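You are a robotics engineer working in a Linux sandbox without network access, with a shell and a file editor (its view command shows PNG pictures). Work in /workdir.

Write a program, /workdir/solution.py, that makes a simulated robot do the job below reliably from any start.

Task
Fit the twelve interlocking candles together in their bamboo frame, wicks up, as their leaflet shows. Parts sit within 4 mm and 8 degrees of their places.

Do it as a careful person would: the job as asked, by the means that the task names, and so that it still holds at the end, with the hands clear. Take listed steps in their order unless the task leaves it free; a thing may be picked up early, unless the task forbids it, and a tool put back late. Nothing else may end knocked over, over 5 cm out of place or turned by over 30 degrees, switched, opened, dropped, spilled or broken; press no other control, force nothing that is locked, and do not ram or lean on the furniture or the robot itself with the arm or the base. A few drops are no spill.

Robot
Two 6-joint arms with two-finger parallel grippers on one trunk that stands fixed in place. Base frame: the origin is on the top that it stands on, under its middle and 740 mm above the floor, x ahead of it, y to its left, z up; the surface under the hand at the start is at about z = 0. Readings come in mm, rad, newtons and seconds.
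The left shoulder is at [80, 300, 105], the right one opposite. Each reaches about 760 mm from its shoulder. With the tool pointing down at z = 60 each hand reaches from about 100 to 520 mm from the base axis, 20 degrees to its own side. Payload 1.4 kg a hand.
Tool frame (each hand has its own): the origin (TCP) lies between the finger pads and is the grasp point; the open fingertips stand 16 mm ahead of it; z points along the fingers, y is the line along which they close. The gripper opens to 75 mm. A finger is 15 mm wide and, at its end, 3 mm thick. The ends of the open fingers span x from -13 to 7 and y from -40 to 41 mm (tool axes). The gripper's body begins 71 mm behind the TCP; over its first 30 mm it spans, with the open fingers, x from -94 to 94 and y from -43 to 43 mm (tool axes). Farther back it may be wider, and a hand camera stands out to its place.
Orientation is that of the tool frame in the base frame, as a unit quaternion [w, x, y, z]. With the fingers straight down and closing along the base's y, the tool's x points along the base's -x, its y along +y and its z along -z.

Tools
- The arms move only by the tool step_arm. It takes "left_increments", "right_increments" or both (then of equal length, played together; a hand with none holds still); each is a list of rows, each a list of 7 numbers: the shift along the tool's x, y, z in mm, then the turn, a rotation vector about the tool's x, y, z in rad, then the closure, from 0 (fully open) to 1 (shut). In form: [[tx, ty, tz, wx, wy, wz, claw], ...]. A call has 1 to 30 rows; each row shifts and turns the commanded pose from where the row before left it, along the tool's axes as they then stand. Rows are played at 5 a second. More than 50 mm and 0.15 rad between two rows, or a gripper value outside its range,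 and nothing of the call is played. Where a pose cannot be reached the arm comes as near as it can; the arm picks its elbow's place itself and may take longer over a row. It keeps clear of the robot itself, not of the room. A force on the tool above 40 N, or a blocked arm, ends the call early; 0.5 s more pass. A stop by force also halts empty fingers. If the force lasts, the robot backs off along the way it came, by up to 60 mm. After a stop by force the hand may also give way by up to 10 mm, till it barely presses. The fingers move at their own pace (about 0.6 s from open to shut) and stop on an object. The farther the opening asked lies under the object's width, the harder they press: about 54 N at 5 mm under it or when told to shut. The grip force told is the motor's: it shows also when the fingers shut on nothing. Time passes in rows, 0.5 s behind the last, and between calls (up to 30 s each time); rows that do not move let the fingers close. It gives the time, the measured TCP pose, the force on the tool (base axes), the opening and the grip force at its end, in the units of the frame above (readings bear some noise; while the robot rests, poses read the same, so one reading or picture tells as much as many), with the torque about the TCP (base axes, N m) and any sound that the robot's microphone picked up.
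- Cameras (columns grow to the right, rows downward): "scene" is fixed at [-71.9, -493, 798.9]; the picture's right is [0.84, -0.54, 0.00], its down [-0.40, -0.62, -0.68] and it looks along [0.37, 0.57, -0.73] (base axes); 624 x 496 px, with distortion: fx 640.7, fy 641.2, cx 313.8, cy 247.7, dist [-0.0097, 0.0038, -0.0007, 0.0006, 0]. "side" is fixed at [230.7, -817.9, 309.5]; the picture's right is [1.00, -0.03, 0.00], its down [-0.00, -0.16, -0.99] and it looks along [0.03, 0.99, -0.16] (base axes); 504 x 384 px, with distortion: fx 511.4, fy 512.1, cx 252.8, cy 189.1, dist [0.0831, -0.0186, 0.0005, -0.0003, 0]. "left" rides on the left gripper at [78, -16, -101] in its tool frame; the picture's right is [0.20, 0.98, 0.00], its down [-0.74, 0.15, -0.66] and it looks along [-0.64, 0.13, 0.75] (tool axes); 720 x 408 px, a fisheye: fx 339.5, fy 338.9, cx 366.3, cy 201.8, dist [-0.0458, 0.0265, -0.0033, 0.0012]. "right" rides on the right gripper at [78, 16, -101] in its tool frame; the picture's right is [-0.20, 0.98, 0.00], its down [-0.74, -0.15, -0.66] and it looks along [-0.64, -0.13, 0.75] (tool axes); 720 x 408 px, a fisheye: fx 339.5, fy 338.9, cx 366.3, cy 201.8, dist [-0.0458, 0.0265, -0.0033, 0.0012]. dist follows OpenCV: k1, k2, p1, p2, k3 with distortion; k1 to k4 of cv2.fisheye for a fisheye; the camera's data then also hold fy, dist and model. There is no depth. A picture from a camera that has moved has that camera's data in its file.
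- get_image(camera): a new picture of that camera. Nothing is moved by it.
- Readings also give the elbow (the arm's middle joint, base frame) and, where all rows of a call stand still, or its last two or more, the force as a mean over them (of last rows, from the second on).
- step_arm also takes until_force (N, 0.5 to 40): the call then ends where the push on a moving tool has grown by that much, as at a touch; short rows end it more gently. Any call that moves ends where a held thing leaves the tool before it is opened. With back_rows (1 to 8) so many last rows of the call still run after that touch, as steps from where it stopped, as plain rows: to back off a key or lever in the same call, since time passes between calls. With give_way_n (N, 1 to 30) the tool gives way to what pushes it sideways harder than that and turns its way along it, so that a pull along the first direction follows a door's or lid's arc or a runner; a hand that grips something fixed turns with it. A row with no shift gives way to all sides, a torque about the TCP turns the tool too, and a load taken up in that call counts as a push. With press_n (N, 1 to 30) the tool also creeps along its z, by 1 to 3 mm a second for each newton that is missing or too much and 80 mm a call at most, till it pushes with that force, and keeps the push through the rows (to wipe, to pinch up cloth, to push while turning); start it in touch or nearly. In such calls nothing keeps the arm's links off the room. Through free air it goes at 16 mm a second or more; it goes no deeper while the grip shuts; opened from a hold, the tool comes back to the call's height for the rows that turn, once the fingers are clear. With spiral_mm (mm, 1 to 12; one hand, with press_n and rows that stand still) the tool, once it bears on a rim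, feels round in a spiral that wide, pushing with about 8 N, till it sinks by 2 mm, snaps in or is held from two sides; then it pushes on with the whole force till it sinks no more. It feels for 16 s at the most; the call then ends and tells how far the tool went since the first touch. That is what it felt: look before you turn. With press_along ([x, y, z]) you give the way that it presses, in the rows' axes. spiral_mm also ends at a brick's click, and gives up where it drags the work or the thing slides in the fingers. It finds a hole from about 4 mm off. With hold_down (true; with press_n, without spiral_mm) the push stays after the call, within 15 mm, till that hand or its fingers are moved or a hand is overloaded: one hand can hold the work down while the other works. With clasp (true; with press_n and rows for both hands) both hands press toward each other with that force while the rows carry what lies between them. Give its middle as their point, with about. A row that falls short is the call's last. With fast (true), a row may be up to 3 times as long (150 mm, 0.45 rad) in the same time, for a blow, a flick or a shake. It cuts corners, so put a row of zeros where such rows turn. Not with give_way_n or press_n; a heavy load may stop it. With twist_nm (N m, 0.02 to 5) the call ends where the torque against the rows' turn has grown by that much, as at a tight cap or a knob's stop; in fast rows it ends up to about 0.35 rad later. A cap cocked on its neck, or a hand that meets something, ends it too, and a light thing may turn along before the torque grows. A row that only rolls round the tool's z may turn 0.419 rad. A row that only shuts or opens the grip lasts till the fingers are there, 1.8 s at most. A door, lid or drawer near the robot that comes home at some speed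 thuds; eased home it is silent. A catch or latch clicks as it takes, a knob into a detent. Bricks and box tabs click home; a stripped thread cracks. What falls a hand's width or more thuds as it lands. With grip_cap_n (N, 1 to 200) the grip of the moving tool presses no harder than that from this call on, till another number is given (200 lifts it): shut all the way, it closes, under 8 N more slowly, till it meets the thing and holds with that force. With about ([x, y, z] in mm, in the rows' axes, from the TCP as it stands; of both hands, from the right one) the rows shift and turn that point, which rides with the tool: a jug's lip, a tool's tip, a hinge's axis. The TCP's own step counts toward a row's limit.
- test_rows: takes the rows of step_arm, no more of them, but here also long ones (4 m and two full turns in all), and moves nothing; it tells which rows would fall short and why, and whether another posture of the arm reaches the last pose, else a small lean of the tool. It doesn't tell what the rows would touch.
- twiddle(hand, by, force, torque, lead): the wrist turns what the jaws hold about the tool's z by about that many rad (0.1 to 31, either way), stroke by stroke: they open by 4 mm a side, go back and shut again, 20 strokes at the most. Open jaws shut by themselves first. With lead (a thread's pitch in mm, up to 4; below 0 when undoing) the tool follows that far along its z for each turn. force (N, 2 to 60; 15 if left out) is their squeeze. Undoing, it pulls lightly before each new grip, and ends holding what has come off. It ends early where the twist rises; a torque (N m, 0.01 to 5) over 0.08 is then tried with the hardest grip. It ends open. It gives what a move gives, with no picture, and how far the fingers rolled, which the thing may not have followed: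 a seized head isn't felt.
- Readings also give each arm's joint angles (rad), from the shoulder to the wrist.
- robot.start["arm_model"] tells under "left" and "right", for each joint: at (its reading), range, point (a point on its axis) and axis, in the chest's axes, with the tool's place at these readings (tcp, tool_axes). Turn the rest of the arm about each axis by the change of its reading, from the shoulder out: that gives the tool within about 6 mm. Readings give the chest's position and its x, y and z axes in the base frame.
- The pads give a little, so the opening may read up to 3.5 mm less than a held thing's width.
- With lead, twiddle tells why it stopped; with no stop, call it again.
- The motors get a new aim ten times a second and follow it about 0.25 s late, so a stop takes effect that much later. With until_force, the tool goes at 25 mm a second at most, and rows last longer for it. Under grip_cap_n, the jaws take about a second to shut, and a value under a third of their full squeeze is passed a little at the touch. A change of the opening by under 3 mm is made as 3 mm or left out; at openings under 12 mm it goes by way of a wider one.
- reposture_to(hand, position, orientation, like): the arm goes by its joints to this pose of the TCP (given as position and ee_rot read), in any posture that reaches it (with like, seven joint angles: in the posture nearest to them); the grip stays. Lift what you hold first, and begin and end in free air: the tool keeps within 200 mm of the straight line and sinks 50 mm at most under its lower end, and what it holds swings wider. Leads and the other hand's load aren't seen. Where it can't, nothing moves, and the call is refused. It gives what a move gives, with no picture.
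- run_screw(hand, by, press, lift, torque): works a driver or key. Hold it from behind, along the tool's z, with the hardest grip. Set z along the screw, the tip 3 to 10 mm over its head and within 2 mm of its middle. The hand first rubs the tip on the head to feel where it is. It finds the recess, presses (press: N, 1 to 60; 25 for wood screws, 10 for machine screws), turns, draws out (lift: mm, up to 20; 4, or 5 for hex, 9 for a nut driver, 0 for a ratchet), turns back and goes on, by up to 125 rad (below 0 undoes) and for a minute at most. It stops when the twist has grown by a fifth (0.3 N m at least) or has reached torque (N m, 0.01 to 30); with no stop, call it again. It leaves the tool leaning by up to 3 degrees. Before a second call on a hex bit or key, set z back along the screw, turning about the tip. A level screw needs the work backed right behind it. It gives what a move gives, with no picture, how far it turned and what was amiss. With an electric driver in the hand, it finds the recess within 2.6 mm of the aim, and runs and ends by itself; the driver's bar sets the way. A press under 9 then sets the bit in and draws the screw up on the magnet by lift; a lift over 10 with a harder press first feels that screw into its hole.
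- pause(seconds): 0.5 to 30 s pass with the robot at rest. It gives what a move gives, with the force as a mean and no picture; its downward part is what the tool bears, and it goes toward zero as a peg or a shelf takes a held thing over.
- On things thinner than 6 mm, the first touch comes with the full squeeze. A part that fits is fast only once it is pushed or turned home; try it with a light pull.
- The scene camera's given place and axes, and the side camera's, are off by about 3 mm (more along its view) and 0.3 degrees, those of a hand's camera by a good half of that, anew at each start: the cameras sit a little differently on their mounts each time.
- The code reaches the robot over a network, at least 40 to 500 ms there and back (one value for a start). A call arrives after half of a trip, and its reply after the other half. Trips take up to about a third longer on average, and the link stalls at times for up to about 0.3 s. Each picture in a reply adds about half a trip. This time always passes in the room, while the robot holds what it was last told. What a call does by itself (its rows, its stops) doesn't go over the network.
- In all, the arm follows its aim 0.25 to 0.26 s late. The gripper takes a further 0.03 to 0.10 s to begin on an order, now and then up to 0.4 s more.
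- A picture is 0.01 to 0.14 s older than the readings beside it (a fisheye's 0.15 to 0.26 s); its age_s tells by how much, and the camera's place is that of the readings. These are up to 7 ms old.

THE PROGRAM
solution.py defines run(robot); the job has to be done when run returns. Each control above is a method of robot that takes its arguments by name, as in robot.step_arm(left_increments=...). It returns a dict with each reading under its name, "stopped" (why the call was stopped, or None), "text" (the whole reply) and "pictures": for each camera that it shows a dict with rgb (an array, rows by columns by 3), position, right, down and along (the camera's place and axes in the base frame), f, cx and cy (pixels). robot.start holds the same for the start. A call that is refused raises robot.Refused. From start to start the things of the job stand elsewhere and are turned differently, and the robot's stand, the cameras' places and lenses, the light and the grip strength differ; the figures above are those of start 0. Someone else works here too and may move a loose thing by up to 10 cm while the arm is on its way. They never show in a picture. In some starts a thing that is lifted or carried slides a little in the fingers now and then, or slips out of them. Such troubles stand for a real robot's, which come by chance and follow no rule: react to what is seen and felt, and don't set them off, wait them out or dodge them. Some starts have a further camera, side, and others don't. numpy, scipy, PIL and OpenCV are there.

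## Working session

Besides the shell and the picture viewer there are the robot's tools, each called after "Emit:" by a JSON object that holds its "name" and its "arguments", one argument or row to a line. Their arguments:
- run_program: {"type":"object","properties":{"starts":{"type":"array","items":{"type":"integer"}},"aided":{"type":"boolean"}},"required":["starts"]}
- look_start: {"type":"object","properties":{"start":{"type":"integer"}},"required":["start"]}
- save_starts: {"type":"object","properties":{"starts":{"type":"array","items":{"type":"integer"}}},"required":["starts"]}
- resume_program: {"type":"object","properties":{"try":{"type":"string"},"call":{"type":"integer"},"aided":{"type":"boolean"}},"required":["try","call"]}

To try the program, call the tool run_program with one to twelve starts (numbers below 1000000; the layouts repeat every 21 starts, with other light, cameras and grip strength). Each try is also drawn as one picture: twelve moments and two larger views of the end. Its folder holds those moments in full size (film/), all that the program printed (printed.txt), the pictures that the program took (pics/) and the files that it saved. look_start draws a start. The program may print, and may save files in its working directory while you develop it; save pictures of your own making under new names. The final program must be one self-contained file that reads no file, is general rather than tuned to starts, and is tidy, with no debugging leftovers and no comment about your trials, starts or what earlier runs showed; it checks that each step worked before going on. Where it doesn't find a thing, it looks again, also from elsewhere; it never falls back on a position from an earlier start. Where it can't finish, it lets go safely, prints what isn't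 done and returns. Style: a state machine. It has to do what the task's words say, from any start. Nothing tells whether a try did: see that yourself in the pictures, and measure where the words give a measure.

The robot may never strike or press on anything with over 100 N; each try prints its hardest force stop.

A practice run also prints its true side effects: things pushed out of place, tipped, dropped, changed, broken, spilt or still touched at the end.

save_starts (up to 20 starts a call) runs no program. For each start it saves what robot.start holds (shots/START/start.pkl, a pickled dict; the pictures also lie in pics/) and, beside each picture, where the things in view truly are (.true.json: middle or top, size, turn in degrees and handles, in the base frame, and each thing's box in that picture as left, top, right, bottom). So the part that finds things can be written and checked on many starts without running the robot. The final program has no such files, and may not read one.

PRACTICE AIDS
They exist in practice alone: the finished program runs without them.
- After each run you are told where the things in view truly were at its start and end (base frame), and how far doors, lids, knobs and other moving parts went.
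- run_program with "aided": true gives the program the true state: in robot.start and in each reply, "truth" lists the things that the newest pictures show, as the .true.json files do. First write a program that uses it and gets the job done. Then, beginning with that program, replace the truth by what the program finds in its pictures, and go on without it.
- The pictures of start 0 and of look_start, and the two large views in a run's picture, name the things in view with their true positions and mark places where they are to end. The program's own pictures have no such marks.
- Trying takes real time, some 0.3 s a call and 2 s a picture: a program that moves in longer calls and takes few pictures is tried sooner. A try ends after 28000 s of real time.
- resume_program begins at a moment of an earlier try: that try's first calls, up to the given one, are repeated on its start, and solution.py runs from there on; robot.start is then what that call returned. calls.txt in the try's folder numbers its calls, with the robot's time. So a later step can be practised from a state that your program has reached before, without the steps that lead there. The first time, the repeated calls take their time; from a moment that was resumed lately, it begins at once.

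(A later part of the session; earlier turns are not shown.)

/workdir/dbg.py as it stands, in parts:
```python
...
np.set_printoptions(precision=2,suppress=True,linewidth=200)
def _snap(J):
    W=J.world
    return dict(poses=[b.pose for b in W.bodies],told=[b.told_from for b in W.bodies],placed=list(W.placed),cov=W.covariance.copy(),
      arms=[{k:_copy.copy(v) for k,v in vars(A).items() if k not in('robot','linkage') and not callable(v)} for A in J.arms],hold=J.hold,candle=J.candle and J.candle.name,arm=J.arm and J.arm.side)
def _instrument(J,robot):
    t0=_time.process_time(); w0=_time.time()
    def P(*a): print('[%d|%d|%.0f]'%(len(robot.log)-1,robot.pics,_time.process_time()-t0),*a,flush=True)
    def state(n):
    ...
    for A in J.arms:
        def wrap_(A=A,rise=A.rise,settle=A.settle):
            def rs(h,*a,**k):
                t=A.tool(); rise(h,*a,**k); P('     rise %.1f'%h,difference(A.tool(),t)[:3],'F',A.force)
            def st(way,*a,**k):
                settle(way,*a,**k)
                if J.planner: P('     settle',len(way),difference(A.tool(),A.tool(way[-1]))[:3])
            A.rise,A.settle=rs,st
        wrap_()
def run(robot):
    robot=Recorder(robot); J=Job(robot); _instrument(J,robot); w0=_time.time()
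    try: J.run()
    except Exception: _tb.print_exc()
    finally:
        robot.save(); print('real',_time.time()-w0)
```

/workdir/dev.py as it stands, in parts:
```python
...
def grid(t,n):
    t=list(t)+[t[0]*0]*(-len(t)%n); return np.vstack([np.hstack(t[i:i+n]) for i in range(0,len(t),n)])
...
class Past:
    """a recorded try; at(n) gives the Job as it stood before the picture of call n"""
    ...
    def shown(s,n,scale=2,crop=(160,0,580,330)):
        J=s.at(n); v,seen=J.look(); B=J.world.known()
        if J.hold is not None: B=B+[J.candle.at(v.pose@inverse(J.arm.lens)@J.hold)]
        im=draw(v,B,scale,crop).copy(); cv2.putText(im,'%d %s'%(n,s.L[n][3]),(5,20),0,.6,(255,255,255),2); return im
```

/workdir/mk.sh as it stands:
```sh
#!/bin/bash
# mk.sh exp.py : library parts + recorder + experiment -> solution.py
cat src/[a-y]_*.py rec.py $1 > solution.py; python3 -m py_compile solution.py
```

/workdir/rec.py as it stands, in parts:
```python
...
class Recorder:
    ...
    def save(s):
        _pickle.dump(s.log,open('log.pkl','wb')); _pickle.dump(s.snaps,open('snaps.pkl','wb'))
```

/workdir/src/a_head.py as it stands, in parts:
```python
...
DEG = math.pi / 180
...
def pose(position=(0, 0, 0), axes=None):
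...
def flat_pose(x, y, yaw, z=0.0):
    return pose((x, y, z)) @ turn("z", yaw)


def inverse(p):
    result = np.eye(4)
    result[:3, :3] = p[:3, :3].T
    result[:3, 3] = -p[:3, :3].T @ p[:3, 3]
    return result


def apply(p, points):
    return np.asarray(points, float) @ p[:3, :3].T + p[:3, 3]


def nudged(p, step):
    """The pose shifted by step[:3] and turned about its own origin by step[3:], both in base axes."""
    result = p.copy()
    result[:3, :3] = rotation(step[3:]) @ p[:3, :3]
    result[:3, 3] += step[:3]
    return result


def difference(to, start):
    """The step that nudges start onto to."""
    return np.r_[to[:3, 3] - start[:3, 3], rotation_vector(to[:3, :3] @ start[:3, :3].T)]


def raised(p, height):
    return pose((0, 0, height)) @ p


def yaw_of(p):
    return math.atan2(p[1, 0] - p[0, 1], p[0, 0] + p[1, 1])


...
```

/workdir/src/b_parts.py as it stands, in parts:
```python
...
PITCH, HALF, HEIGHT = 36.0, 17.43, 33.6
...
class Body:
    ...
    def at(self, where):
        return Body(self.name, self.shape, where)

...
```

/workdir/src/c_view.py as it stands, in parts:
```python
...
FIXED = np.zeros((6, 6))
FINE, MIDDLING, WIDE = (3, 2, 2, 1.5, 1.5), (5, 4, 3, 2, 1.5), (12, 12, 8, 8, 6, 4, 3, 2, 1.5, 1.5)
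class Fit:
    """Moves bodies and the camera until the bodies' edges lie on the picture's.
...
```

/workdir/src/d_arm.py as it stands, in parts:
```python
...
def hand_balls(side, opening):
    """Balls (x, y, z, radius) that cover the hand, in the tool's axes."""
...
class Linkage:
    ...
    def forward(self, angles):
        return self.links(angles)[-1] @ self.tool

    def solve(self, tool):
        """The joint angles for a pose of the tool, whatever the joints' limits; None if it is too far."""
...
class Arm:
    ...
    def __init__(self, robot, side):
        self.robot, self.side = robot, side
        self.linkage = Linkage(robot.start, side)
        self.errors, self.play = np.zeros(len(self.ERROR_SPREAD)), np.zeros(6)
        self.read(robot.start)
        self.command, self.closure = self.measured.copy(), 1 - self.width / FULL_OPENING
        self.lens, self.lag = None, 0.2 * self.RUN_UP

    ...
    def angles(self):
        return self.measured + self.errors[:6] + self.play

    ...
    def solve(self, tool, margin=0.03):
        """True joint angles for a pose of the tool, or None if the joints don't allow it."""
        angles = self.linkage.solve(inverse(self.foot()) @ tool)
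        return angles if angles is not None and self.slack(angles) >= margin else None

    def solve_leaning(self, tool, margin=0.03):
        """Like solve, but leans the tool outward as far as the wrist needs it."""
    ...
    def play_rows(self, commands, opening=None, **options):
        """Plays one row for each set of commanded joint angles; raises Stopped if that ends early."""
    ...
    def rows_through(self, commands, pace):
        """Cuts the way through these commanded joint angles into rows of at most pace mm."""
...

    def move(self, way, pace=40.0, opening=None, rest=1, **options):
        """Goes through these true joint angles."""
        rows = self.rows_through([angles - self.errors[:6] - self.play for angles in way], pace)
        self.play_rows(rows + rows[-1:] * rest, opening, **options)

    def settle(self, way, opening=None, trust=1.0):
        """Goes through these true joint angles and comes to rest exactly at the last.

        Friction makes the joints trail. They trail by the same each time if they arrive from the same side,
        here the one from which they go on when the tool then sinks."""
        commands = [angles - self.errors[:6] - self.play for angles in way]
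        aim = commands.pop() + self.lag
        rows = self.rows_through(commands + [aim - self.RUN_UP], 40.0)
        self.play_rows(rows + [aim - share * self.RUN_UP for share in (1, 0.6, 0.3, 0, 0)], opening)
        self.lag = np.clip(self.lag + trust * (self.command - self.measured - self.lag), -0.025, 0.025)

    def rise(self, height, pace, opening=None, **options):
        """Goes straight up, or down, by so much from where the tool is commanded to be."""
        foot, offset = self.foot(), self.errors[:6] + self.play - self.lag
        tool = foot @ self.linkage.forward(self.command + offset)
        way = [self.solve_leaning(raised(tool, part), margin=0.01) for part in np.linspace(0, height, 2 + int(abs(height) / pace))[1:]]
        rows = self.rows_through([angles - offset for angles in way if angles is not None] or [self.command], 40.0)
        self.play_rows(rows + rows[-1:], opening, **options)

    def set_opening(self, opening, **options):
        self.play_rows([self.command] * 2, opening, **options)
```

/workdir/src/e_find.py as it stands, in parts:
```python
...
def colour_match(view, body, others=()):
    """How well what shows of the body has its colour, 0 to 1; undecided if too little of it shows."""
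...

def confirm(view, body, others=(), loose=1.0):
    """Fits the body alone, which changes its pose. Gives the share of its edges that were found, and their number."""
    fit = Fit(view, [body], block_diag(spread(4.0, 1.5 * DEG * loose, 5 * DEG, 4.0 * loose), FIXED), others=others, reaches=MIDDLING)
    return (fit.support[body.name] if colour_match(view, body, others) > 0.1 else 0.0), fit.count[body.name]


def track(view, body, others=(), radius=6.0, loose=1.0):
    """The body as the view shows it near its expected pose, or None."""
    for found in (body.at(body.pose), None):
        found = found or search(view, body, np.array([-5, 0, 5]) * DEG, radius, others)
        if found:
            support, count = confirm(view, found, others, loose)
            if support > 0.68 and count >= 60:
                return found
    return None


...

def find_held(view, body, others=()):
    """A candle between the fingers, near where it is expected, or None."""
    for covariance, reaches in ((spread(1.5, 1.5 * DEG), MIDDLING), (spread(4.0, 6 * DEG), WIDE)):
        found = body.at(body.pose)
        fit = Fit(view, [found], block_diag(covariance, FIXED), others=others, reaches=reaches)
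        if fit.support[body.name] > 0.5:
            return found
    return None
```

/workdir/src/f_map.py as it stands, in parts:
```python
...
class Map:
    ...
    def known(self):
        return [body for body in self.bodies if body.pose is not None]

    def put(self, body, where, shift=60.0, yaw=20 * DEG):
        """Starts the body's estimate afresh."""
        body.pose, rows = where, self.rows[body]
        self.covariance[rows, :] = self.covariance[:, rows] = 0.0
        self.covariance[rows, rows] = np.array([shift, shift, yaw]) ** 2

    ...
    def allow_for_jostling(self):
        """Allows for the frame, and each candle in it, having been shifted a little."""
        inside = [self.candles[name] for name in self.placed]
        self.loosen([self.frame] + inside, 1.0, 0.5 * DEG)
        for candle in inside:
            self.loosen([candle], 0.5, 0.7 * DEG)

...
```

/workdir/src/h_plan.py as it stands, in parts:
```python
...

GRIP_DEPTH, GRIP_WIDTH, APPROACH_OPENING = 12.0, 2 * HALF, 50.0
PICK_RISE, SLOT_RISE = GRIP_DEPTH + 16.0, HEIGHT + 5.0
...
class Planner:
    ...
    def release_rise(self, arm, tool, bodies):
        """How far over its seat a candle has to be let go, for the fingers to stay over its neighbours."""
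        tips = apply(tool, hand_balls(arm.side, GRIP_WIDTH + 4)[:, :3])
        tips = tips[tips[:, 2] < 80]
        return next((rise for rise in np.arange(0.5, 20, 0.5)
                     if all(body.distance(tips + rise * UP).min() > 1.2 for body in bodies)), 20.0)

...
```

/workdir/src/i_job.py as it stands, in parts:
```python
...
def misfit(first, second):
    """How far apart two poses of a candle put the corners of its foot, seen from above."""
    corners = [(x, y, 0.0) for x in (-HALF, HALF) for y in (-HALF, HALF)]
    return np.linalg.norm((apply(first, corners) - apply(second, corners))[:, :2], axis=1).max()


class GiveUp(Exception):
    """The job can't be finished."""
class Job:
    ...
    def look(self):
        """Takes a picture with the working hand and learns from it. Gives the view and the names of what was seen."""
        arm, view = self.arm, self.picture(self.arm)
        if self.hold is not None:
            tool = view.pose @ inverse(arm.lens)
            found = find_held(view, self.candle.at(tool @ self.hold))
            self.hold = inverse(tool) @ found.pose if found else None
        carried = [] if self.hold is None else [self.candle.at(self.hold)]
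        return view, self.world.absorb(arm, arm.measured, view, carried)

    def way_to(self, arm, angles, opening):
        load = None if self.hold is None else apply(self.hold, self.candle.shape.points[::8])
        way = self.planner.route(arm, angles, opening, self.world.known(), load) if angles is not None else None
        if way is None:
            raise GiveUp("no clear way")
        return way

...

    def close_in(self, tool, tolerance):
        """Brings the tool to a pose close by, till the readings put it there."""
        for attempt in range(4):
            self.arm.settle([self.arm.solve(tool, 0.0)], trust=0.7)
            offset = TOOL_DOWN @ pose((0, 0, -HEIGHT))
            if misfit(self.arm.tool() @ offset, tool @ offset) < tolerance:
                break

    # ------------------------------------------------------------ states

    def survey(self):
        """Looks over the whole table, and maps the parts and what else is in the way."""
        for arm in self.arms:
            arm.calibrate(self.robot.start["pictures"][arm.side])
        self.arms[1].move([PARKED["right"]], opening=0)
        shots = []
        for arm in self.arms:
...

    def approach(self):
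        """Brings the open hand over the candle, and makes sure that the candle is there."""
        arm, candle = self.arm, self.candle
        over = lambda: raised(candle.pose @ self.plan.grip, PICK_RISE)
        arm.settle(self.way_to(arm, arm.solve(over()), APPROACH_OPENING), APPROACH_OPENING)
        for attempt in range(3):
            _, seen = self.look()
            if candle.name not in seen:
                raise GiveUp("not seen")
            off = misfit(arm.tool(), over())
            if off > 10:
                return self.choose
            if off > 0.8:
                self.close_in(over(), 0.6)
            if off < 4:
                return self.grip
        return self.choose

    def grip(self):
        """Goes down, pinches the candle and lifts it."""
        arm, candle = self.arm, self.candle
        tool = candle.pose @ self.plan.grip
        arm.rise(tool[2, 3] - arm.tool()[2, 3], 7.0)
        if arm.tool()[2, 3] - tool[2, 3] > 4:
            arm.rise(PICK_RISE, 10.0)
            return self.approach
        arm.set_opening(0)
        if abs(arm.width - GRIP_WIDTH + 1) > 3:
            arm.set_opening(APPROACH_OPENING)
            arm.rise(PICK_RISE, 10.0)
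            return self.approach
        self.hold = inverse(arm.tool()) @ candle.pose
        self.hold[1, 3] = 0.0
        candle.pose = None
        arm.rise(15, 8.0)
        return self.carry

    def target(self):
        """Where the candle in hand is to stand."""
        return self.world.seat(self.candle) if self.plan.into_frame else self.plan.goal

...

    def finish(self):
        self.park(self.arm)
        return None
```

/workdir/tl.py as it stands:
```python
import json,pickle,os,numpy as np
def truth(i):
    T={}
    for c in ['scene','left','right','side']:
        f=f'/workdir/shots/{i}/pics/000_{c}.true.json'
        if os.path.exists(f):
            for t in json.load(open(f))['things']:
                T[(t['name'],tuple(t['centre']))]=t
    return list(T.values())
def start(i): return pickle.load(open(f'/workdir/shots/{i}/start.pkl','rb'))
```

```bash
cd /workdir
python3 - <<'E'
p='src/d_arm.py'; s=open(p).read()
a=s.index("    def settle(self"); b=s.index("    def set_opening")
s=s[:a]+'''    def command_for(self, angles):
        """The joint angles to command for the arm to come to these true ones."""
        read = angles - self.errors[:6] - self.play
        command = self.linkage.solve(nudged(self.linkage.forward(read), self.lag))
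        return read if command is None else command

    def settle(self, way, opening=None):
        """Goes through these true joint angles and comes to rest at the last, as exactly as the arm can.

        Friction makes the joints trail. On average they trail by the same if they arrive from the same side, here
        the one from which they go on when the tool then sinks. Each arrival tells more about that lag."""
        aim, before = self.command_for(way[-1]), self.measured
        rows = self.rows_through([self.command_for(angles) for angles in way[:-1]] + [aim - self.RUN_UP], 45.0)
        self.play_rows(rows + [aim - share * self.RUN_UP for share in (1, 0.6, 0.3, 0)], opening)
        self.lag_doubt += 0.1 + min(4 * np.abs(self.measured - before).max(), 3.0)
        gain = self.lag_doubt / (self.lag_doubt + 1)
        self.lag = self.lag + gain * (difference(self.linkage.forward(self.command), self.reading) - self.lag)
        self.lag_doubt *= 1 - gain

    def glide(self, tool, heights, opening=None):
        """Takes the tool straight up or down through these heights over a pose. Gives how far above the last it ends."""
        way = [self.solve_leaning(raised(tool, height), 0.01) for height in heights]
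        self.play_rows(self.rows_through([self.command_for(angles) for angles in way if angles is not None], 40.0), opening)
        return self.tool()[2, 3] - tool[2, 3] - heights[-1]

'''+s[b:]
s=s.replace("self.lens, self.lag = None, 0.2 * self.RUN_UP","self.lens, self.lag, self.lag_doubt = None, np.zeros(6), 3.0")
s=s.replace('''    def move(self, way, pace=40.0, opening=None, rest=1, **options):
        """Goes through these true joint angles."""
        rows = self.rows_through([angles - self.errors[:6] - self.play for angles in way], pace)
        self.play_rows(rows + rows[-1:] * rest, opening, **options)

''','')
s=s.replace('''    def settle(self''','''    def move(self, way, opening=None):
        """Goes through these true joint angles."""
        self.play_rows(self.rows_through([self.command_for(angles) for angles in way], 45.0), opening)

    def settle(self''')
s=s.replace('''    def set_opening(self, opening, **options):
        self.play_rows([self.command] * 2, opening, **options)''','''    def set_opening(self, opening):
        self.play_rows([self.command], opening)''')
open(p,'w').write(s)

p='src/h_plan.py'; s=open(p).read()
s=s.replace("tips = apply(tool, hand_balls(arm.side, GRIP_WIDTH + 4)[:, :3])","tips = apply(tool, np.vstack([hand_balls(arm.side, opening)[:, :3] for opening in (GRIP_WIDTH - 2, RELEASE_OPENING)]))")
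s=s.replace("GRIP_DEPTH, GRIP_WIDTH, APPROACH_OPENING = 12.0, 2 * HALF, 50.0","GRIP_DEPTH, GRIP_WIDTH, RELEASE_OPENING, APPROACH_OPENING = 12.0, 2 * HALF, 41.0, 50.0")
open(p,'w').write(s)

p='src/e_find.py'; s=open(p).read()
a=s.index("def find_held")
s=s[:a]+'''def find_held(view, candle, tool, hold):
    """The pose in the tool's axes of the candle between the fingers, near where it was held before, or None."""
    axes = block_diag(tool[:3, :3], tool[:3, :3])
    for slide, swing, reaches in ((1.2, 0.7, MIDDLING), (4.0, 6.0, WIDE)):
        found = candle.at(tool @ between_pads(hold))
        covariance = axes @ np.diag([slide, 0.3, slide, 0.25 * DEG, swing * DEG, 0.25 * DEG]) ** 2 @ axes.T
        if Fit(view, [found], block_diag(covariance, FIXED), reaches=reaches).support[candle.name] > 0.5:
            return inverse(tool) @ found.pose
    return None


def between_pads(hold):
    """The nearest pose, in the tool's axes, that a candle can have when the pads press on two of its sides."""
    across = np.abs(hold[1, :3]).argmax()
    axes = hold[:3, :3].copy()
    axes[1, :] = axes[:, across] = 0.0
    axes[1, across] = np.sign(hold[1, across])
    result = pose(hold[:3, 3], axes)
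    result[1, 3] -= apply(result, (0, 0, HEIGHT / 2))[1]
    return result
'''
s=s.replace('''def confirm(view, body, others=(), loose=1.0):''','''def confirm(view, body, others=(), loose=1.0, least=0.1):''').replace("if colour_match(view, body, others) > 0.1 else 0.0)","if colour_match(view, body, others) > least else 0.0)").replace("support, count = confirm(view, found, others, loose)\n            if support > 0.68","support, count = confirm(view, found, others, loose, 0.003)\n            if support > 0.68")
open(p,'w').write(s)

p='src/i_job.py'; s=open(p).read()
s=s.replace('''            tool = view.pose @ inverse(arm.lens)
            found = find_held(view, self.candle.at(tool @ self.hold))
            self.hold = inverse(tool) @ found.pose if found else None
''','''            self.hold = find_held(view, self.candle, view.pose @ inverse(arm.lens), self.hold)
''')
a=s.index("    def close_in"); b=s.index("    # ------------------------------------------------------------ states")
s=s[:a]+'''    def hover(self, tool, height):
        """Brings the tool from close by to rest at this height over a pose."""
        self.arm.settle([self.arm.solve_leaning(raised(tool, height), 0.0)])

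'''+s[b:]
a=s.index("    def approach"); b=s.index("    def finish")
s=s[:a]+'''    def approach(self):
        """Brings the open hand over the candle, and makes sure that the candle is there."""
        arm, candle = self.arm, self.candle
        arm.settle(self.way_to(arm, arm.solve(raised(candle.pose @ self.plan.grip, PICK_RISE)), APPROACH_OPENING), APPROACH_OPENING)
        for attempt in range(3):
            _, seen = self.look()
            if candle.name not in seen:
                raise GiveUp("not seen")
            tool = candle.pose @ self.plan.grip
            off = misfit(arm.tool(), tool)
            if off > 10:
                return self.choose
            self.hover(tool, PICK_RISE)
            if off < 5:
                return self.grip
        return self.choose

    def grip(self):
        """Goes down, pinches the candle and lifts it."""
        arm, candle = self.arm, self.candle
        tool = candle.pose @ self.plan.grip
        if arm.glide(tool, np.linspace(PICK_RISE, 0, 6)[1:]) < 5:
            arm.set_opening(0)
            if abs(arm.width - GRIP_WIDTH + 1) < 3:
                self.hold, candle.pose = inverse(arm.tool()) @ candle.pose, None
                return self.carry
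            arm.set_opening(APPROACH_OPENING)
        arm.glide(tool, np.linspace(0, PICK_RISE, 4)[1:])
        return self.approach

    def target(self):
        """Where the candle in hand is to stand."""
        return self.world.seat(self.candle) if self.plan.into_frame else self.plan.goal

    def carry(self):
        arm, height = self.arm, SLOT_RISE if self.plan.into_frame else PICK_RISE
        arm.settle(self.way_to(arm, arm.solve(raised(self.target() @ inverse(self.hold), height)), GRIP_WIDTH))
        return self.align if self.plan.into_frame else self.set_down

    def align(self):
        """Holds the candle exactly over its place, by what the hand's camera shows of both."""
        for attempt in range(3):
            _, seen = self.look()
            if self.hold is None:
                raise GiveUp("lost")
            seat = self.target()
            off = misfit(self.arm.tool() @ self.hold, seat)
            self.hover(seat @ inverse(self.hold), SLOT_RISE)
            if off < 3:
                break
        if misfit(self.arm.tool() @ self.hold, seat) > 0.8:
            self.hover(seat @ inverse(self.hold), SLOT_RISE)
        return self.insert

    def insert(self):
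        """Lowers the candle between its neighbours as far as the fingers can follow."""
        arm, seat = self.arm, self.target()
        tool = seat @ inverse(self.hold)
        last = self.planner.release_rise(arm, tool, self.world.known())
        entry = HEIGHT + np.r_[np.arange(2.5, -3, -0.7), -4, -5.5, -7]
        if arm.glide(tool, entry) > 4 or arm.glide(tool, np.linspace(entry[-1], last, 7)[1:]) > 4:
            arm.glide(tool, np.arange(arm.tool()[2, 3] - tool[2, 3], SLOT_RISE + 6, 6))
            self.tries["insert", self.candle.name] += 1
            if self.tries["insert", self.candle.name] > 4:
                raise GiveUp("blocked")
            self.hover(tool, SLOT_RISE)
            return self.align
        arm.set_opening(RELEASE_OPENING)
        arm.glide(tool, np.linspace(last, SLOT_RISE, 5)[1:])
        self.hold = None
        self.world.put(self.candle, seat, 1.5, 2 * DEG)
        self.world.placed.append(self.candle.name)
        self.world.allow_for_jostling()
        arm.settle([arm.solve_leaning(raised(tool, SLOT_RISE), 0.0)], APPROACH_OPENING)
        return self.check

    def check(self):
        """Makes sure that the candle has gone all the way down."""
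        view, seen = self.look()
        if self.candle.name not in seen:
            raise GiveUp("not seated")
        return self.choose

    def set_down(self):
        """Stands the candle on a free spot, to take it again in a better way."""
        arm = self.arm
        self.look()
        if self.hold is None:
            raise GiveUp("lost")
        tool = self.plan.goal @ inverse(self.hold)
        arm.glide(tool, np.r_[np.linspace(PICK_RISE, 3, 5), 1, -0.5])
        where = arm.tool() @ self.hold
        arm.set_opening(APPROACH_OPENING)
        arm.glide(tool, np.linspace(0, PICK_RISE, 4)[1:])
        self.hold = None
        self.world.put(self.candle, flat_pose(*where[:2, 3], yaw_of(where)), 3.0, 3 * DEG)
        return self.choose

'''+s[b:]
open(p,'w').write(s)
p='dbg.py'; s=open(p).read()
s=s.replace("rise=A.rise","rise=A.glide").replace("A.rise,A.settle=rs,st","A.glide,A.settle=rs,st")
s=s.replace('''            def rs(h,*a,**k):
                t=A.tool(); rise(h,*a,**k); P('     rise %.1f'%h,difference(A.tool(),t)[:3],'F',A.force)''','''            def rs(t,h,*a,**k):
                r=rise(t,h,*a,**k); P('     glide to %.1f'%h[-1],difference(A.tool(),raised(t,h[-1]))[:3],'F',A.force); return r''')
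s=s.replace("    except Exception: _tb.print_exc()","    except Exception: _tb.print_exc(file=_out)")
s=s.replace("*a,flush=True)","*a,flush=True,file=_out)").replace("def _snap(J):","_out=open('trace.txt','w')\ndef _snap(J):").replace("robot.save(); print('real',_time.time()-w0)","robot.save(); _out.close(); T=open('trace.txt').read().splitlines(); print('real %.0f placed %d |'%(_time.time()-w0,len(J.world.placed)),T[-1][:100])")
open(p,'w').write(s)
E
./mk.sh dbg.py
```

```text
(no output)
```

Emit:
{"name": "run_program", "arguments": {
  "starts": [0,2,4,6,11,12],
  "aided": true
}}

```text
start 0: the program ran to its end; ended at 230 s after 99 calls; force stops 0; side effects: pz grey is still touched; picture: runs/011_start0/film.png
truly, at the start (base frame, mm): bamboo candle frame middle [321.0, -19.0, 13.0], turned 92.0 degrees; yellow interlocking candle middle [455.0, 35.0, 17.0], turned 72.0 degrees; white interlocking candle middle [400.0, -164.0, 17.0], turned -145.0 degrees; grey interlocking candle middle [235.0, 124.0, 17.0], turned 155.0 degrees; purple interlocking candle middle [120.0, -115.0, 17.0], turned -160.0 degrees; teal interlocking candle middle [190.0, -85.0, 17.0], turned -178.0 degrees; pink interlocking candle middle [342.0, 191.0, 17.0], turned 176.0 degrees; green interlocking candle middle [452.0, 352.0, 17.0], turned -173.0 degrees; orange interlocking candle middle [486.0, -48.0, 17.0], turned 144.0 degrees; blue interlocking candle middle [183.0, 22.0, 17.0], turned 71.0 degrees; brown interlocking candle middle [485.0, 204.0, 17.0], turned -13.0 degrees; red interlocking candle middle [200.0, 231.0, 17.0], turned -45.0 degrees; black interlocking candle middle [230.0, 348.0, 17.0], turned 120.0 degrees; corner post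 middle [390.0, -290.0, 55.0], turned -90.0 degrees; corner post middle [440.0, -290.0, 55.0], turned -90.0 degrees; corner post middle [390.0, -240.0, 55.0], turned -90.0 degrees
truly, at the end (base frame, mm): bamboo candle frame middle [321.0, -19.0, 13.0], turned 92.0 degrees; yellow interlocking candle middle [293.0, -70.0, 31.0], turned 92.0 degrees; white interlocking candle middle [287.0, -33.0, 31.0], turned 92.0 degrees; grey interlocking candle middle [291.0, -2.0, 70.0], turned 92.0 degrees; purple interlocking candle middle [120.0, -115.0, 17.0], turned -160.0 degrees; teal interlocking candle middle [190.0, -85.0, 17.0], turned -178.0 degrees; pink interlocking candle middle [342.0, 191.0, 17.0], turned 176.0 degrees; green interlocking candle middle [452.0, 352.0, 17.0], turned -173.0 degrees; orange interlocking candle middle [486.0, -48.0, 17.0], turned 144.0 degrees; blue interlocking candle middle [183.0, 22.0, 17.0], turned 71.0 degrees; brown interlocking candle middle [485.0, 204.0, 17.0], turned -13.0 degrees; red interlocking candle middle [200.0, 231.0, 17.0], turned -45.0 degrees; black interlocking candle middle [230.0, 348.0, 17.0], turned 120.0 degrees; smooth mould wall middle [226.0, -265.0, 48.0], turned -90.0 degrees; smooth mould wall middle [264.0, -265.0, 48.0], turned -90.0 degrees; fluted mould wall middle [302.0, -265.0, 48.0], turned -90.0 degrees
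real 379 placed 2 | <run_path>.GiveUp: blocked

start 2: the program ran to its end; ended at 140 s after 56 calls; force stops 0; side effects: none; picture: runs/011_start2/film.png
truly, at the start (base frame, mm): bamboo candle frame middle [331.0, 105.0, 13.0], turned -92.0 degrees; yellow interlocking candle middle [148.0, 39.0, 17.0], turned -40.0 degrees; white interlocking candle middle [482.0, -111.0, 17.0], turned -46.0 degrees; grey interlocking candle middle [433.0, 341.0, 17.0], turned 63.0 degrees; purple interlocking candle middle [268.0, -24.0, 17.0], turned -169.0 degrees; teal interlocking candle middle [389.0, -77.0, 17.0], turned 154.0 degrees; pink interlocking candle middle [129.0, 140.0, 17.0], turned -79.0 degrees; green interlocking candle middle [449.0, 87.0, 17.0], turned -109.0 degrees; orange interlocking candle middle [563.0, -184.0, 17.0], turned 46.0 degrees; blue interlocking candle middle [144.0, -147.0, 17.0], turned -170.0 degrees; brown interlocking candle middle [380.0, -144.0, 17.0], turned 168.0 degrees; red interlocking candle middle [422.0, 242.0, 17.0], turned 26.0 degrees; black interlocking candle middle [240.0, 287.0, 17.0], turned 173.0 degrees; corner post middle [390.0, -290.0, 55.0], turned -90.0 degrees; corner post middle [440.0, -290.0, 55.0], turned -90.0 degrees; corner post middle [390.0, -240.0, 55.0], turned -90.0 degrees
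truly, at the end (base frame, mm): bamboo candle frame middle [331.0, 105.0, 13.0], turned -92.0 degrees; yellow interlocking candle middle [364.0, 153.0, 31.0], turned -92.0 degrees; white interlocking candle middle [368.0, 116.0, 35.0], turned -92.0 degrees; grey interlocking candle middle [433.0, 341.0, 17.0], turned 63.0 degrees; purple interlocking candle middle [268.0, -24.0, 17.0], turned -169.0 degrees; teal interlocking candle middle [389.0, -77.0, 17.0], turned 154.0 degrees; pink interlocking candle middle [129.0, 140.0, 17.0], turned -79.0 degrees; green interlocking candle middle [449.0, 87.0, 17.0], turned -109.0 degrees; orange interlocking candle middle [563.0, -184.0, 17.0], turned 46.0 degrees; blue interlocking candle middle [144.0, -147.0, 17.0], turned -170.0 degrees; brown interlocking candle middle [380.0, -144.0, 17.0], turned 168.0 degrees; red interlocking candle middle [422.0, 242.0, 17.0], turned 26.0 degrees; black interlocking candle middle [240.0, 287.0, 17.0], turned 173.0 degrees; smooth mould wall middle [226.0, -265.0, 48.0], turned -90.0 degrees; smooth mould wall middle [264.0, -265.0, 48.0], turned -90.0 degrees; fluted mould wall middle [302.0, -265.0, 48.0], turned -90.0 degrees
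real 246 placed 2 | <run_path>.GiveUp: not seen

start 4: the program ran to its end; ended at 213 s after 97 calls; force stops 0; side effects: none; picture: runs/011_start4/film.png
truly, at the start (base frame, mm): bamboo candle frame middle [355.0, 209.0, 13.0], turned -96.0 degrees; yellow interlocking candle middle [225.0, 106.0, 17.0], turned 97.0 degrees; white interlocking candle middle [392.0, -55.0, 17.0], turned -129.0 degrees; grey interlocking candle middle [303.0, 451.0, 17.0], turned -6.0 degrees; purple interlocking candle middle [305.0, 58.0, 17.0], turned -150.0 degrees; teal interlocking candle middle [391.0, 46.0, 17.0], turned 111.0 degrees; pink interlocking candle middle [151.0, 236.0, 17.0], turned -121.0 degrees; green interlocking candle middle [186.0, 439.0, 17.0], turned 171.0 degrees; orange interlocking candle middle [214.0, -2.0, 17.0], turned -119.0 degrees; blue interlocking candle middle [70.0, 112.0, 17.0], turned 55.0 degrees; brown interlocking candle middle [148.0, 125.0, 17.0], turned -105.0 degrees; red interlocking candle middle [295.0, 357.0, 17.0], turned 114.0 degrees; black interlocking candle middle [450.0, 358.0, 17.0], turned 166.0 degrees; wick pin middle [415.0, -242.0, 64.0], turned 90.0 degrees; corner post middle [390.0, -190.0, 55.0], turned -90.0 degrees; corner post middle [440.0, -190.0, 55.0], turned -90.0 degrees
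truly, at the end (base frame, mm): bamboo candle frame middle [355.0, 209.0, 13.0], turned -96.0 degrees; yellow interlocking candle middle [391.0, 254.0, 31.0], turned -96.0 degrees; white interlocking candle middle [392.0, 218.0, 31.0], turned -97.0 degrees; grey interlocking candle middle [383.0, 188.0, 31.0], turned -96.0 degrees; purple interlocking candle middle [380.0, 157.0, 31.0], turned -96.0 degrees; teal interlocking candle middle [361.0, 262.0, 31.0], turned -96.0 degrees; pink interlocking candle middle [151.0, 236.0, 17.0], turned -121.0 degrees; green interlocking candle middle [186.0, 439.0, 17.0], turned 171.0 degrees; orange interlocking candle middle [214.0, -2.0, 17.0], turned -119.0 degrees; blue interlocking candle middle [70.0, 112.0, 17.0], turned 55.0 degrees; brown interlocking candle middle [148.0, 125.0, 17.0], turned -105.0 degrees; red interlocking candle middle [295.0, 357.0, 17.0], turned 114.0 degrees; black interlocking candle middle [450.0, 358.0, 17.0], turned 166.0 degrees; smooth mould wall middle [226.0, -165.0, 48.0], turned -90.0 degrees; smooth mould wall middle [264.0, -165.0, 48.0], turned -90.0 degrees; fluted mould wall middle [302.0, -165.0, 48.0], turned -90.0 degrees
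real 341 placed 5 | <run_path>.Stopped: left hand out of reach, approached as far as the arm can

start 6: the program ran to its end; ended at 207 s after 102 calls; force stops 0; side effects: pz purple is still touched; picture: runs/011_start6/film.png
truly, at the start (base frame, mm): bamboo candle frame middle [414.0, 91.0, 13.0], turned -81.0 degrees; yellow interlocking candle middle [261.0, -21.0, 17.0], turned -179.0 degrees; white interlocking candle middle [271.0, 118.0, 17.0], turned -15.0 degrees; grey interlocking candle middle [194.0, 97.0, 17.0], turned 52.0 degrees; purple interlocking candle middle [354.0, -61.0, 17.0], turned -53.0 degrees; teal interlocking candle middle [157.0, -22.0, 17.0], turned 173.0 degrees; pink interlocking candle middle [353.0, 252.0, 17.0], turned 68.0 degrees; green interlocking candle middle [439.0, 376.0, 17.0], turned 122.0 degrees; orange interlocking candle middle [472.0, -71.0, 17.0], turned 90.0 degrees; blue interlocking candle middle [235.0, -116.0, 17.0], turned 132.0 degrees; brown interlocking candle middle [291.0, 47.0, 17.0], turned 152.0 degrees; red interlocking candle middle [210.0, 327.0, 17.0], turned -17.0 degrees; black interlocking candle middle [443.0, 266.0, 17.0], turned -28.0 degrees; corner post middle [390.0, -290.0, 55.0], turned -90.0 degrees; corner post middle [440.0, -290.0, 55.0], turned -90.0 degrees; corner post middle [390.0, -240.0, 55.0], turned -90.0 degrees
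truly, at the end (base frame, mm): bamboo candle frame middle [414.0, 91.0, 13.0], turned -81.0 degrees; yellow interlocking candle middle [437.0, 143.0, 31.0], turned -82.0 degrees; white interlocking candle middle [446.0, 108.0, 31.0], turned -81.0 degrees; grey interlocking candle middle [447.0, 77.0, 31.0], turned -79.0 degrees; purple interlocking candle middle [453.0, 45.0, 69.0], turned -82.0 degrees; teal interlocking candle middle [157.0, -22.0, 17.0], turned 173.0 degrees; pink interlocking candle middle [353.0, 252.0, 17.0], turned 68.0 degrees; green interlocking candle middle [439.0, 376.0, 17.0], turned 122.0 degrees; orange interlocking candle middle [472.0, -71.0, 17.0], turned 90.0 degrees; blue interlocking candle middle [235.0, -116.0, 17.0], turned 132.0 degrees; brown interlocking candle middle [291.0, 47.0, 17.0], turned 152.0 degrees; red interlocking candle middle [210.0, 327.0, 17.0], turned -17.0 degrees; black interlocking candle middle [443.0, 266.0, 17.0], turned -28.0 degrees; smooth mould wall middle [226.0, -265.0, 48.0], turned -90.0 degrees; smooth mould wall middle [264.0, -265.0, 48.0], turned -90.0 degrees; puzzle leaflet middle [624.0, -11.0, 133.0], turned -95.0 degrees
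real 333 placed 3 | <run_path>.GiveUp: blocked

start 11: the program ran to its end; ended at 506 s after 213 calls; force stops 0; side effects: none; picture: runs/011_start11/film.png
truly, at the start (base frame, mm): bamboo candle frame middle [211.0, 153.0, 13.0], turned -85.0 degrees; yellow interlocking candle middle [410.0, 407.0, 17.0], turned -46.0 degrees; white interlocking candle middle [423.0, -44.0, 17.0], turned -1.0 degrees; grey interlocking candle middle [401.0, 129.0, 17.0], turned 124.0 degrees; purple interlocking candle middle [89.0, -47.0, 17.0], turned 177.0 degrees; teal interlocking candle middle [352.0, 59.0, 17.0], turned -67.0 degrees; pink interlocking candle middle [151.0, 390.0, 17.0], turned -137.0 degrees; green interlocking candle middle [277.0, 358.0, 17.0], turned 17.0 degrees; orange interlocking candle middle [245.0, 1.0, 17.0], turned 118.0 degrees; blue interlocking candle middle [220.0, -75.0, 17.0], turned 85.0 degrees; brown interlocking candle middle [371.0, -105.0, 17.0], turned 39.0 degrees; red interlocking candle middle [47.0, 109.0, 17.0], turned -95.0 degrees; black interlocking candle middle [416.0, 225.0, 17.0], turned 23.0 degrees; corner post middle [390.0, -240.0, 55.0], turned -90.0 degrees; wick pin middle [365.0, -292.0, 64.0], turned 90.0 degrees; corner post middle [340.0, -240.0, 55.0], turned -90.0 degrees
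truly, at the end (base frame, mm): bamboo candle frame middle [211.0, 153.0, 13.0], turned -85.0 degrees; yellow interlocking candle middle [237.0, 203.0, 31.0], turned -85.0 degrees; white interlocking candle middle [245.0, 168.0, 31.0], turned -85.0 degrees; grey interlocking candle middle [243.0, 137.0, 31.0], turned -85.0 degrees; purple interlocking candle middle [245.0, 107.0, 31.0], turned -84.0 degrees; teal interlocking candle middle [206.0, 205.0, 31.0], turned -85.0 degrees; pink interlocking candle middle [209.0, 175.0, 31.0], turned -85.0 degrees; green interlocking candle middle [207.0, 133.0, 31.0], turned -86.0 degrees; orange interlocking candle middle [215.0, 98.0, 31.0], turned -85.0 degrees; blue interlocking candle middle [176.0, 198.0, 31.0], turned -86.0 degrees; brown interlocking candle middle [173.0, 167.0, 31.0], turned -86.0 degrees; red interlocking candle middle [176.0, 131.0, 31.0], turned -86.0 degrees; black interlocking candle middle [416.0, 225.0, 17.0], turned 23.0 degrees; fluted mould wall middle [252.0, -215.0, 48.0], turned -90.0 degrees; smooth mould wall middle [214.0, -215.0, 48.0], turned -90.0 degrees; puzzle leaflet middle [571.0, 142.0, 133.0], turned -93.0 degrees
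real 754 placed 11 | <run_path>.GiveUp: not seen

start 12: the program ran to its end; ended at 109 s after 37 calls; force stops 0; side effects: none; picture: runs/011_start12/film.png
truly, at the start (base frame, mm): bamboo candle frame middle [320.0, 90.0, 13.0], turned -90.0 degrees; yellow interlocking candle middle [331.0, 343.0, 17.0], turned -164.0 degrees; white interlocking candle middle [179.0, 106.0, 17.0], turned -131.0 degrees; grey interlocking candle middle [444.0, 296.0, 17.0], turned 24.0 degrees; purple interlocking candle middle [350.0, 222.0, 17.0], turned 112.0 degrees; teal interlocking candle middle [438.0, -31.0, 17.0], turned -13.0 degrees; pink interlocking candle middle [233.0, 221.0, 17.0], turned 108.0 degrees; green interlocking candle middle [497.0, 390.0, 17.0], turned 8.0 degrees; orange interlocking candle middle [136.0, -34.0, 17.0], turned -175.0 degrees; blue interlocking candle middle [322.0, -96.0, 17.0], turned -118.0 degrees; brown interlocking candle middle [472.0, 137.0, 17.0], turned 24.0 degrees; red interlocking candle middle [303.0, 409.0, 17.0], turned 2.0 degrees; black interlocking candle middle [222.0, 363.0, 17.0], turned 26.0 degrees; corner post middle [390.0, -290.0, 55.0], turned -90.0 degrees; corner post middle [440.0, -290.0, 55.0], turned -90.0 degrees; corner post middle [390.0, -240.0, 55.0], turned -90.0 degrees
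truly, at the end (base frame, mm): bamboo candle frame middle [320.0, 90.0, 13.0], turned -90.0 degrees; yellow interlocking candle middle [351.0, 138.0, 31.0], turned -90.0 degrees; white interlocking candle middle [179.0, 106.0, 17.0], turned -131.0 degrees; grey interlocking candle middle [444.0, 296.0, 17.0], turned 24.0 degrees; purple interlocking candle middle [350.0, 222.0, 17.0], turned 112.0 degrees; teal interlocking candle middle [438.0, -31.0, 17.0], turned -13.0 degrees; pink interlocking candle middle [233.0, 221.0, 17.0], turned 108.0 degrees; green interlocking candle middle [497.0, 390.0, 17.0], turned 8.0 degrees; orange interlocking candle middle [136.0, -34.0, 17.0], turned -175.0 degrees; blue interlocking candle middle [322.0, -96.0, 17.0], turned -118.0 degrees; brown interlocking candle middle [472.0, 137.0, 17.0], turned 24.0 degrees; red interlocking candle middle [303.0, 409.0, 17.0], turned 2.0 degrees; black interlocking candle middle [222.0, 363.0, 17.0], turned 26.0 degrees; smooth mould wall middle [226.0, -265.0, 48.0], turned -90.0 degrees; smooth mould wall middle [264.0, -265.0, 48.0], turned -90.0 degrees; fluted mould wall middle [302.0, -265.0, 48.0], turned -90.0 degrees
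real 189 placed 1 | <run_path>.GiveUp: not seen
```

```bash
cd /workdir && tail -52 runs/011_start0/trace.txt | grep -v settle | cut -c1-230 | head -30; echo; tail -56 runs/011_start6/trace.txt | grep -v settle| cut -c1-230 | head -24; echo; tail -32 runs/011_start2/trace.txt | head -24| cut -c1-200; tail -22 runs/011_start4/trace.txt | head -8| cut -c1-200; python3 - <<'E'
from dev import *
ims=[]
for r,k in (('011_start0',[-6,-1]),('011_start6',[-6,-1]),('011_start2',[-2,-1]),('011_start11',[-1]),('011_start12',[-1])):
    P=Past(r); ks=sorted(P.snaps)
    ims+=[cv2.resize(P.shown(ks[i]),None,fx=.67,fy=.67,interpolation=cv2.INTER_AREA) for i in k]
cv2.imwrite('v/a.png',grid(ims,3))
E
```

```text
[68|18|36] carry -> align 
[69|19|37]    look yel pur tea ora blu fra shift [-0.6 -0.2 -0.7] hold change [-0.75  0.1   0.03] [ 0.08  0.28 -0.46] off [ 0.33 -0.93 37.68] [ 0.36 -0.18  0.29] seat [-0.15  0.3   0.  ]
[70|19|37] align -> insert 
[71|19|37]      glide to 26.6 [-0.43  0.41 -0.47] F [ 0.3 -0.5 -0.1]
[72|19|37]      glide to 1.0 [0.63 2.24 5.37] F [ 0.3  0.4 11. ]
[73|19|37]      glide to 42.4 [ 1.12  0.02 -2.65] F [-0.9  0.5 -1.9]
[74|19|37] insert -> align width 34.2
[75|20|38]    look yel pur tea ora blu fra shift [ 0.1 -0.   0.2] hold change [-0.1   0.12  0.12] [-0.12 -0.04  0.06] off [-0.18 -0.04 37.97] [-0.08 -0.09  0.11] seat [-0.15  0.15  0.  ]
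[76|20|38] align -> insert 
[77|20|38]      glide to 26.6 [-0.31 -0.03  0.35] F [-0.1  0.4  0. ]
[78|20|38]      glide to 1.0 [-0.21  2.69  4.88] F [ 0.7 -1.5 13.3]
[79|20|38]      glide to 41.9 [ 1.46 -0.41 -1.36] F [-0.1  1.8 -0.6]
[80|20|38] insert -> align width 34.2
[81|21|39]    look yel pur tea ora blu fra shift [-0.3 -0.2 -0.1] hold change [-0.01 -0.01  0.01] [ 0.06 -0.    0.02] off [-0.61  0.86 38.21] [ 0.08 -0.06 -0.2 ] seat [-0.15  0.15  0.  ]
[82|21|40] align -> insert 
[83|21|40]      glide to 26.6 [-0.05 -0.51  0.12] F [1.  0.  0.7]
[84|21|40]      glide to 1.0 [-0.06  1.93  4.59] F [ 1.1 -1.6 12.2]
[85|21|40]      glide to 41.6 [ 1.68  0.48 -1.35] F [-1.7  2.2 -0.9]
[86|21|40] insert -> align width 34.2
[87|22|41]    look yel pur tea ora blu fra shift [-0.   0.3 -0.5] hold change [-0.02  0.01  0.01] [-0.03  0.    0.02] off [-0.43  0.11 37.18] [0.03 0.27 0.03] seat [0.   0.15 0.  ]
[89|22|41] align -> insert 
[90|22|41]      glide to 26.6 [ 0.64  0.68 -0.05] F [-0.3 -0.3  0.5]
[91|22|41]      glide to 1.0 [0.22 2.66 4.1 ] F [ 0.  -0.4  7.8]
[92|22|41]      glide to 41.1 [ 1.73  0.38 -2.29] F [-0.8  1.8 -1.3]
[93|22|41] insert -> align width 34.2
[94|23|42]    look yel pur tea ora blu fra shift [ 0.3 -0.5  0.1] hold change [ 0.04 -0.13 -0.16] [ 0.05 -0.07 -0.1 ] off [ 0.51  0.51 38.66] [-0.18  0.05  0.05] seat [0.   0.15 0.  ]
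[96|23|42] align -> insert 
[97|23|42]      glide to 26.6 [ 0.81 -0.38 -0.03] F [0.  0.6 0.6]
[98|23|42]      glide to 1.0 [0.61 2.07 4.77] F [ 0.4 -1.5 13.5]
[99|23|42]      glide to 41.8 [ 1.5   0.01 -2.49] F [-0.7  1.2 -1.9]

[68|19|33] approach -> grip 
[69|19|33]      glide to 0.0 [-1.12  0.49 -0.99] F [ 1.  -2.   0.3]
[70|19|33] grip -> carry width 34.2
[71|19|33] carry -> align 
[72|20|34]    look gre ora blu fra shift [-0.2 -0.3 -1.5] hold change [-0.43  0.81 -5.4 ] [-0.22  0.09  0.15] off [-1.04  0.9  40.15] [ 0.19  0.34 -0.04] seat [-0.6 -0.6  0.5]
[73|20|34] align -> insert 
[74|20|34]      glide to 26.6 [0.58 0.07 0.89] F [-0.8  0.  -0.2]
[75|20|34]      glide to 0.5 [-0.63  0.36  9.56] F [ 0.  -0.1 15.4]
[76|20|34]      glide to 40.1 [ 1.09 -0.99  1.47] F [-2.5  1.5 -0.8]
[77|20|34] insert -> align width 34.2
[78|21|34]    look gre ora blu fra shift [-0.7  0.5  0. ] hold change [-0.18  0.01  0.36] [ 0.04 -0.42  0.34] off [-0.02 -0.91 39.36] [-0.57 -0.31  0.07] seat [-0.75 -0.75  0.  ]
[79|21|34] align -> insert 
[80|21|34]      glide to 26.6 [-0.03 -0.05 -2.62] F [ 3.3 -1.6 -0.5]
[81|21|34]      glide to 0.5 [-0.85 -0.04  9.5 ] F [ 0.   0.5 16. ]
[82|21|34]      glide to 40.0 [ 0.98 -1.81 -1.28] F [-3.6  2.1 -1.4]
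[83|21|34] insert -> align width 34.2
[84|22|35]    look gre ora blu fra shift [-0.9  0.4  0.4] hold change [ 0.09  0.03 -0.15] [-0.08 -0.04 -0.12] off [-0.32 -1.34 38.67] [-0.01 -0.2  -0.18] seat [-0.45 -0.6   0.5 ]
[86|22|35] align -> insert 
[87|22|35]      glide to 26.6 [-0.51  0.03 -1.21] F [ 3.  -1.8  0.4]
[88|22|35]      glide to 0.5 [-1.76  0.24  9.88] F [-0.4  1.3 17.6]
[89|22|35]      glide to 40.4 [ 0.79 -0.52  0.5 ] F [-2.6  2.2 -1.6]
[90|22|35] insert -> align width 34.2
[91|23|35]    look gre ora blu fra shift [ 0.4 -0.6 -0.4] hold change [-0.16 -0.05  0.12] [ 0.02 -0.07 -0.03] off [ 0.4  -0.55 38.87] [-0.13 -0.08  0.06] seat [-0.45 -0.6   0.5 ]
[92|23|35] align -> insert 

[40|14|36]    look yel whi tea gre ora red fra shift [-2.2  1.  -1.7] 
[41|14|36]      settle 1 [-0.37  0.77  0.01]
[41|14|36] approach -> grip 
[42|14|36]      glide to 0.0 [ 0.19 -0.99  1.11] F [ 0.3 -0.2  0.2]
[43|14|36] grip -> carry width 34.1
[44|14|36]      settle 6 [-1.19 -0.6  -3.62]
[44|14|36] carry -> align 
[45|15|37]    look yel gre tea ora bro red fra shift [1.4 0.1 0.4] hold change [ 0.82 -1.18 -1.16] [0.26 0.18 0.31] off [-1.65 -2.29 36.06] [-0.8   0.73 -0.03] seat [ 0.3 -0.3  0. ]
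[46|15|37]      settle 1 [0.79 0.45 2.44]
[47|15|37]      settle 1 [-0.2   0.93  1.98]
[47|15|37] align -> insert 
[48|15|37]      glide to 26.6 [ 0.03 -0.79 -1.87] F [ 1.9  2.1 -0.7]
[49|15|37]      glide to 13.5 [ 0.4  -1.42  0.14] F [-0.9 -0.8  1.1]
[51|15|37]      glide to 38.6 [-0.21 -0.68  0.89] F [-1.6 -3.9 -1.1]
[52|15|37]      settle 1 [-1.03 -1.28  1.13]
[52|15|37] insert -> check width 50.2
[53|16|37]    look yel whi gre tea gre ora bro red fra shift [-1.9  1.   0.1] 
[53|16|37] check -> choose 
[54|16|37] choose -> approach grey left q0 t-16 IN at [428. 346.]
[55|16|37]      settle 4 [-0.18  0.27  0.11]
[56|17|38]    look red bla shift [-0.9 -1.4 -0.4] 
Traceback (most recent call last):
  File "solution.py", line 1597, in run
    try: J.run()
[95|25|51]    look pur pin blu bro fra shift [-0.4 -3.3 -0.8] 
[96|25|51]      settle 1 [-0.81  0.36  0.53]
[96|25|51] approach -> grip 
Traceback (most recent call last):
  File "solution.py", line 1597, in run
    try: J.run()
         ~~~~~^^
  File "solution.py", line 1369, in run
```

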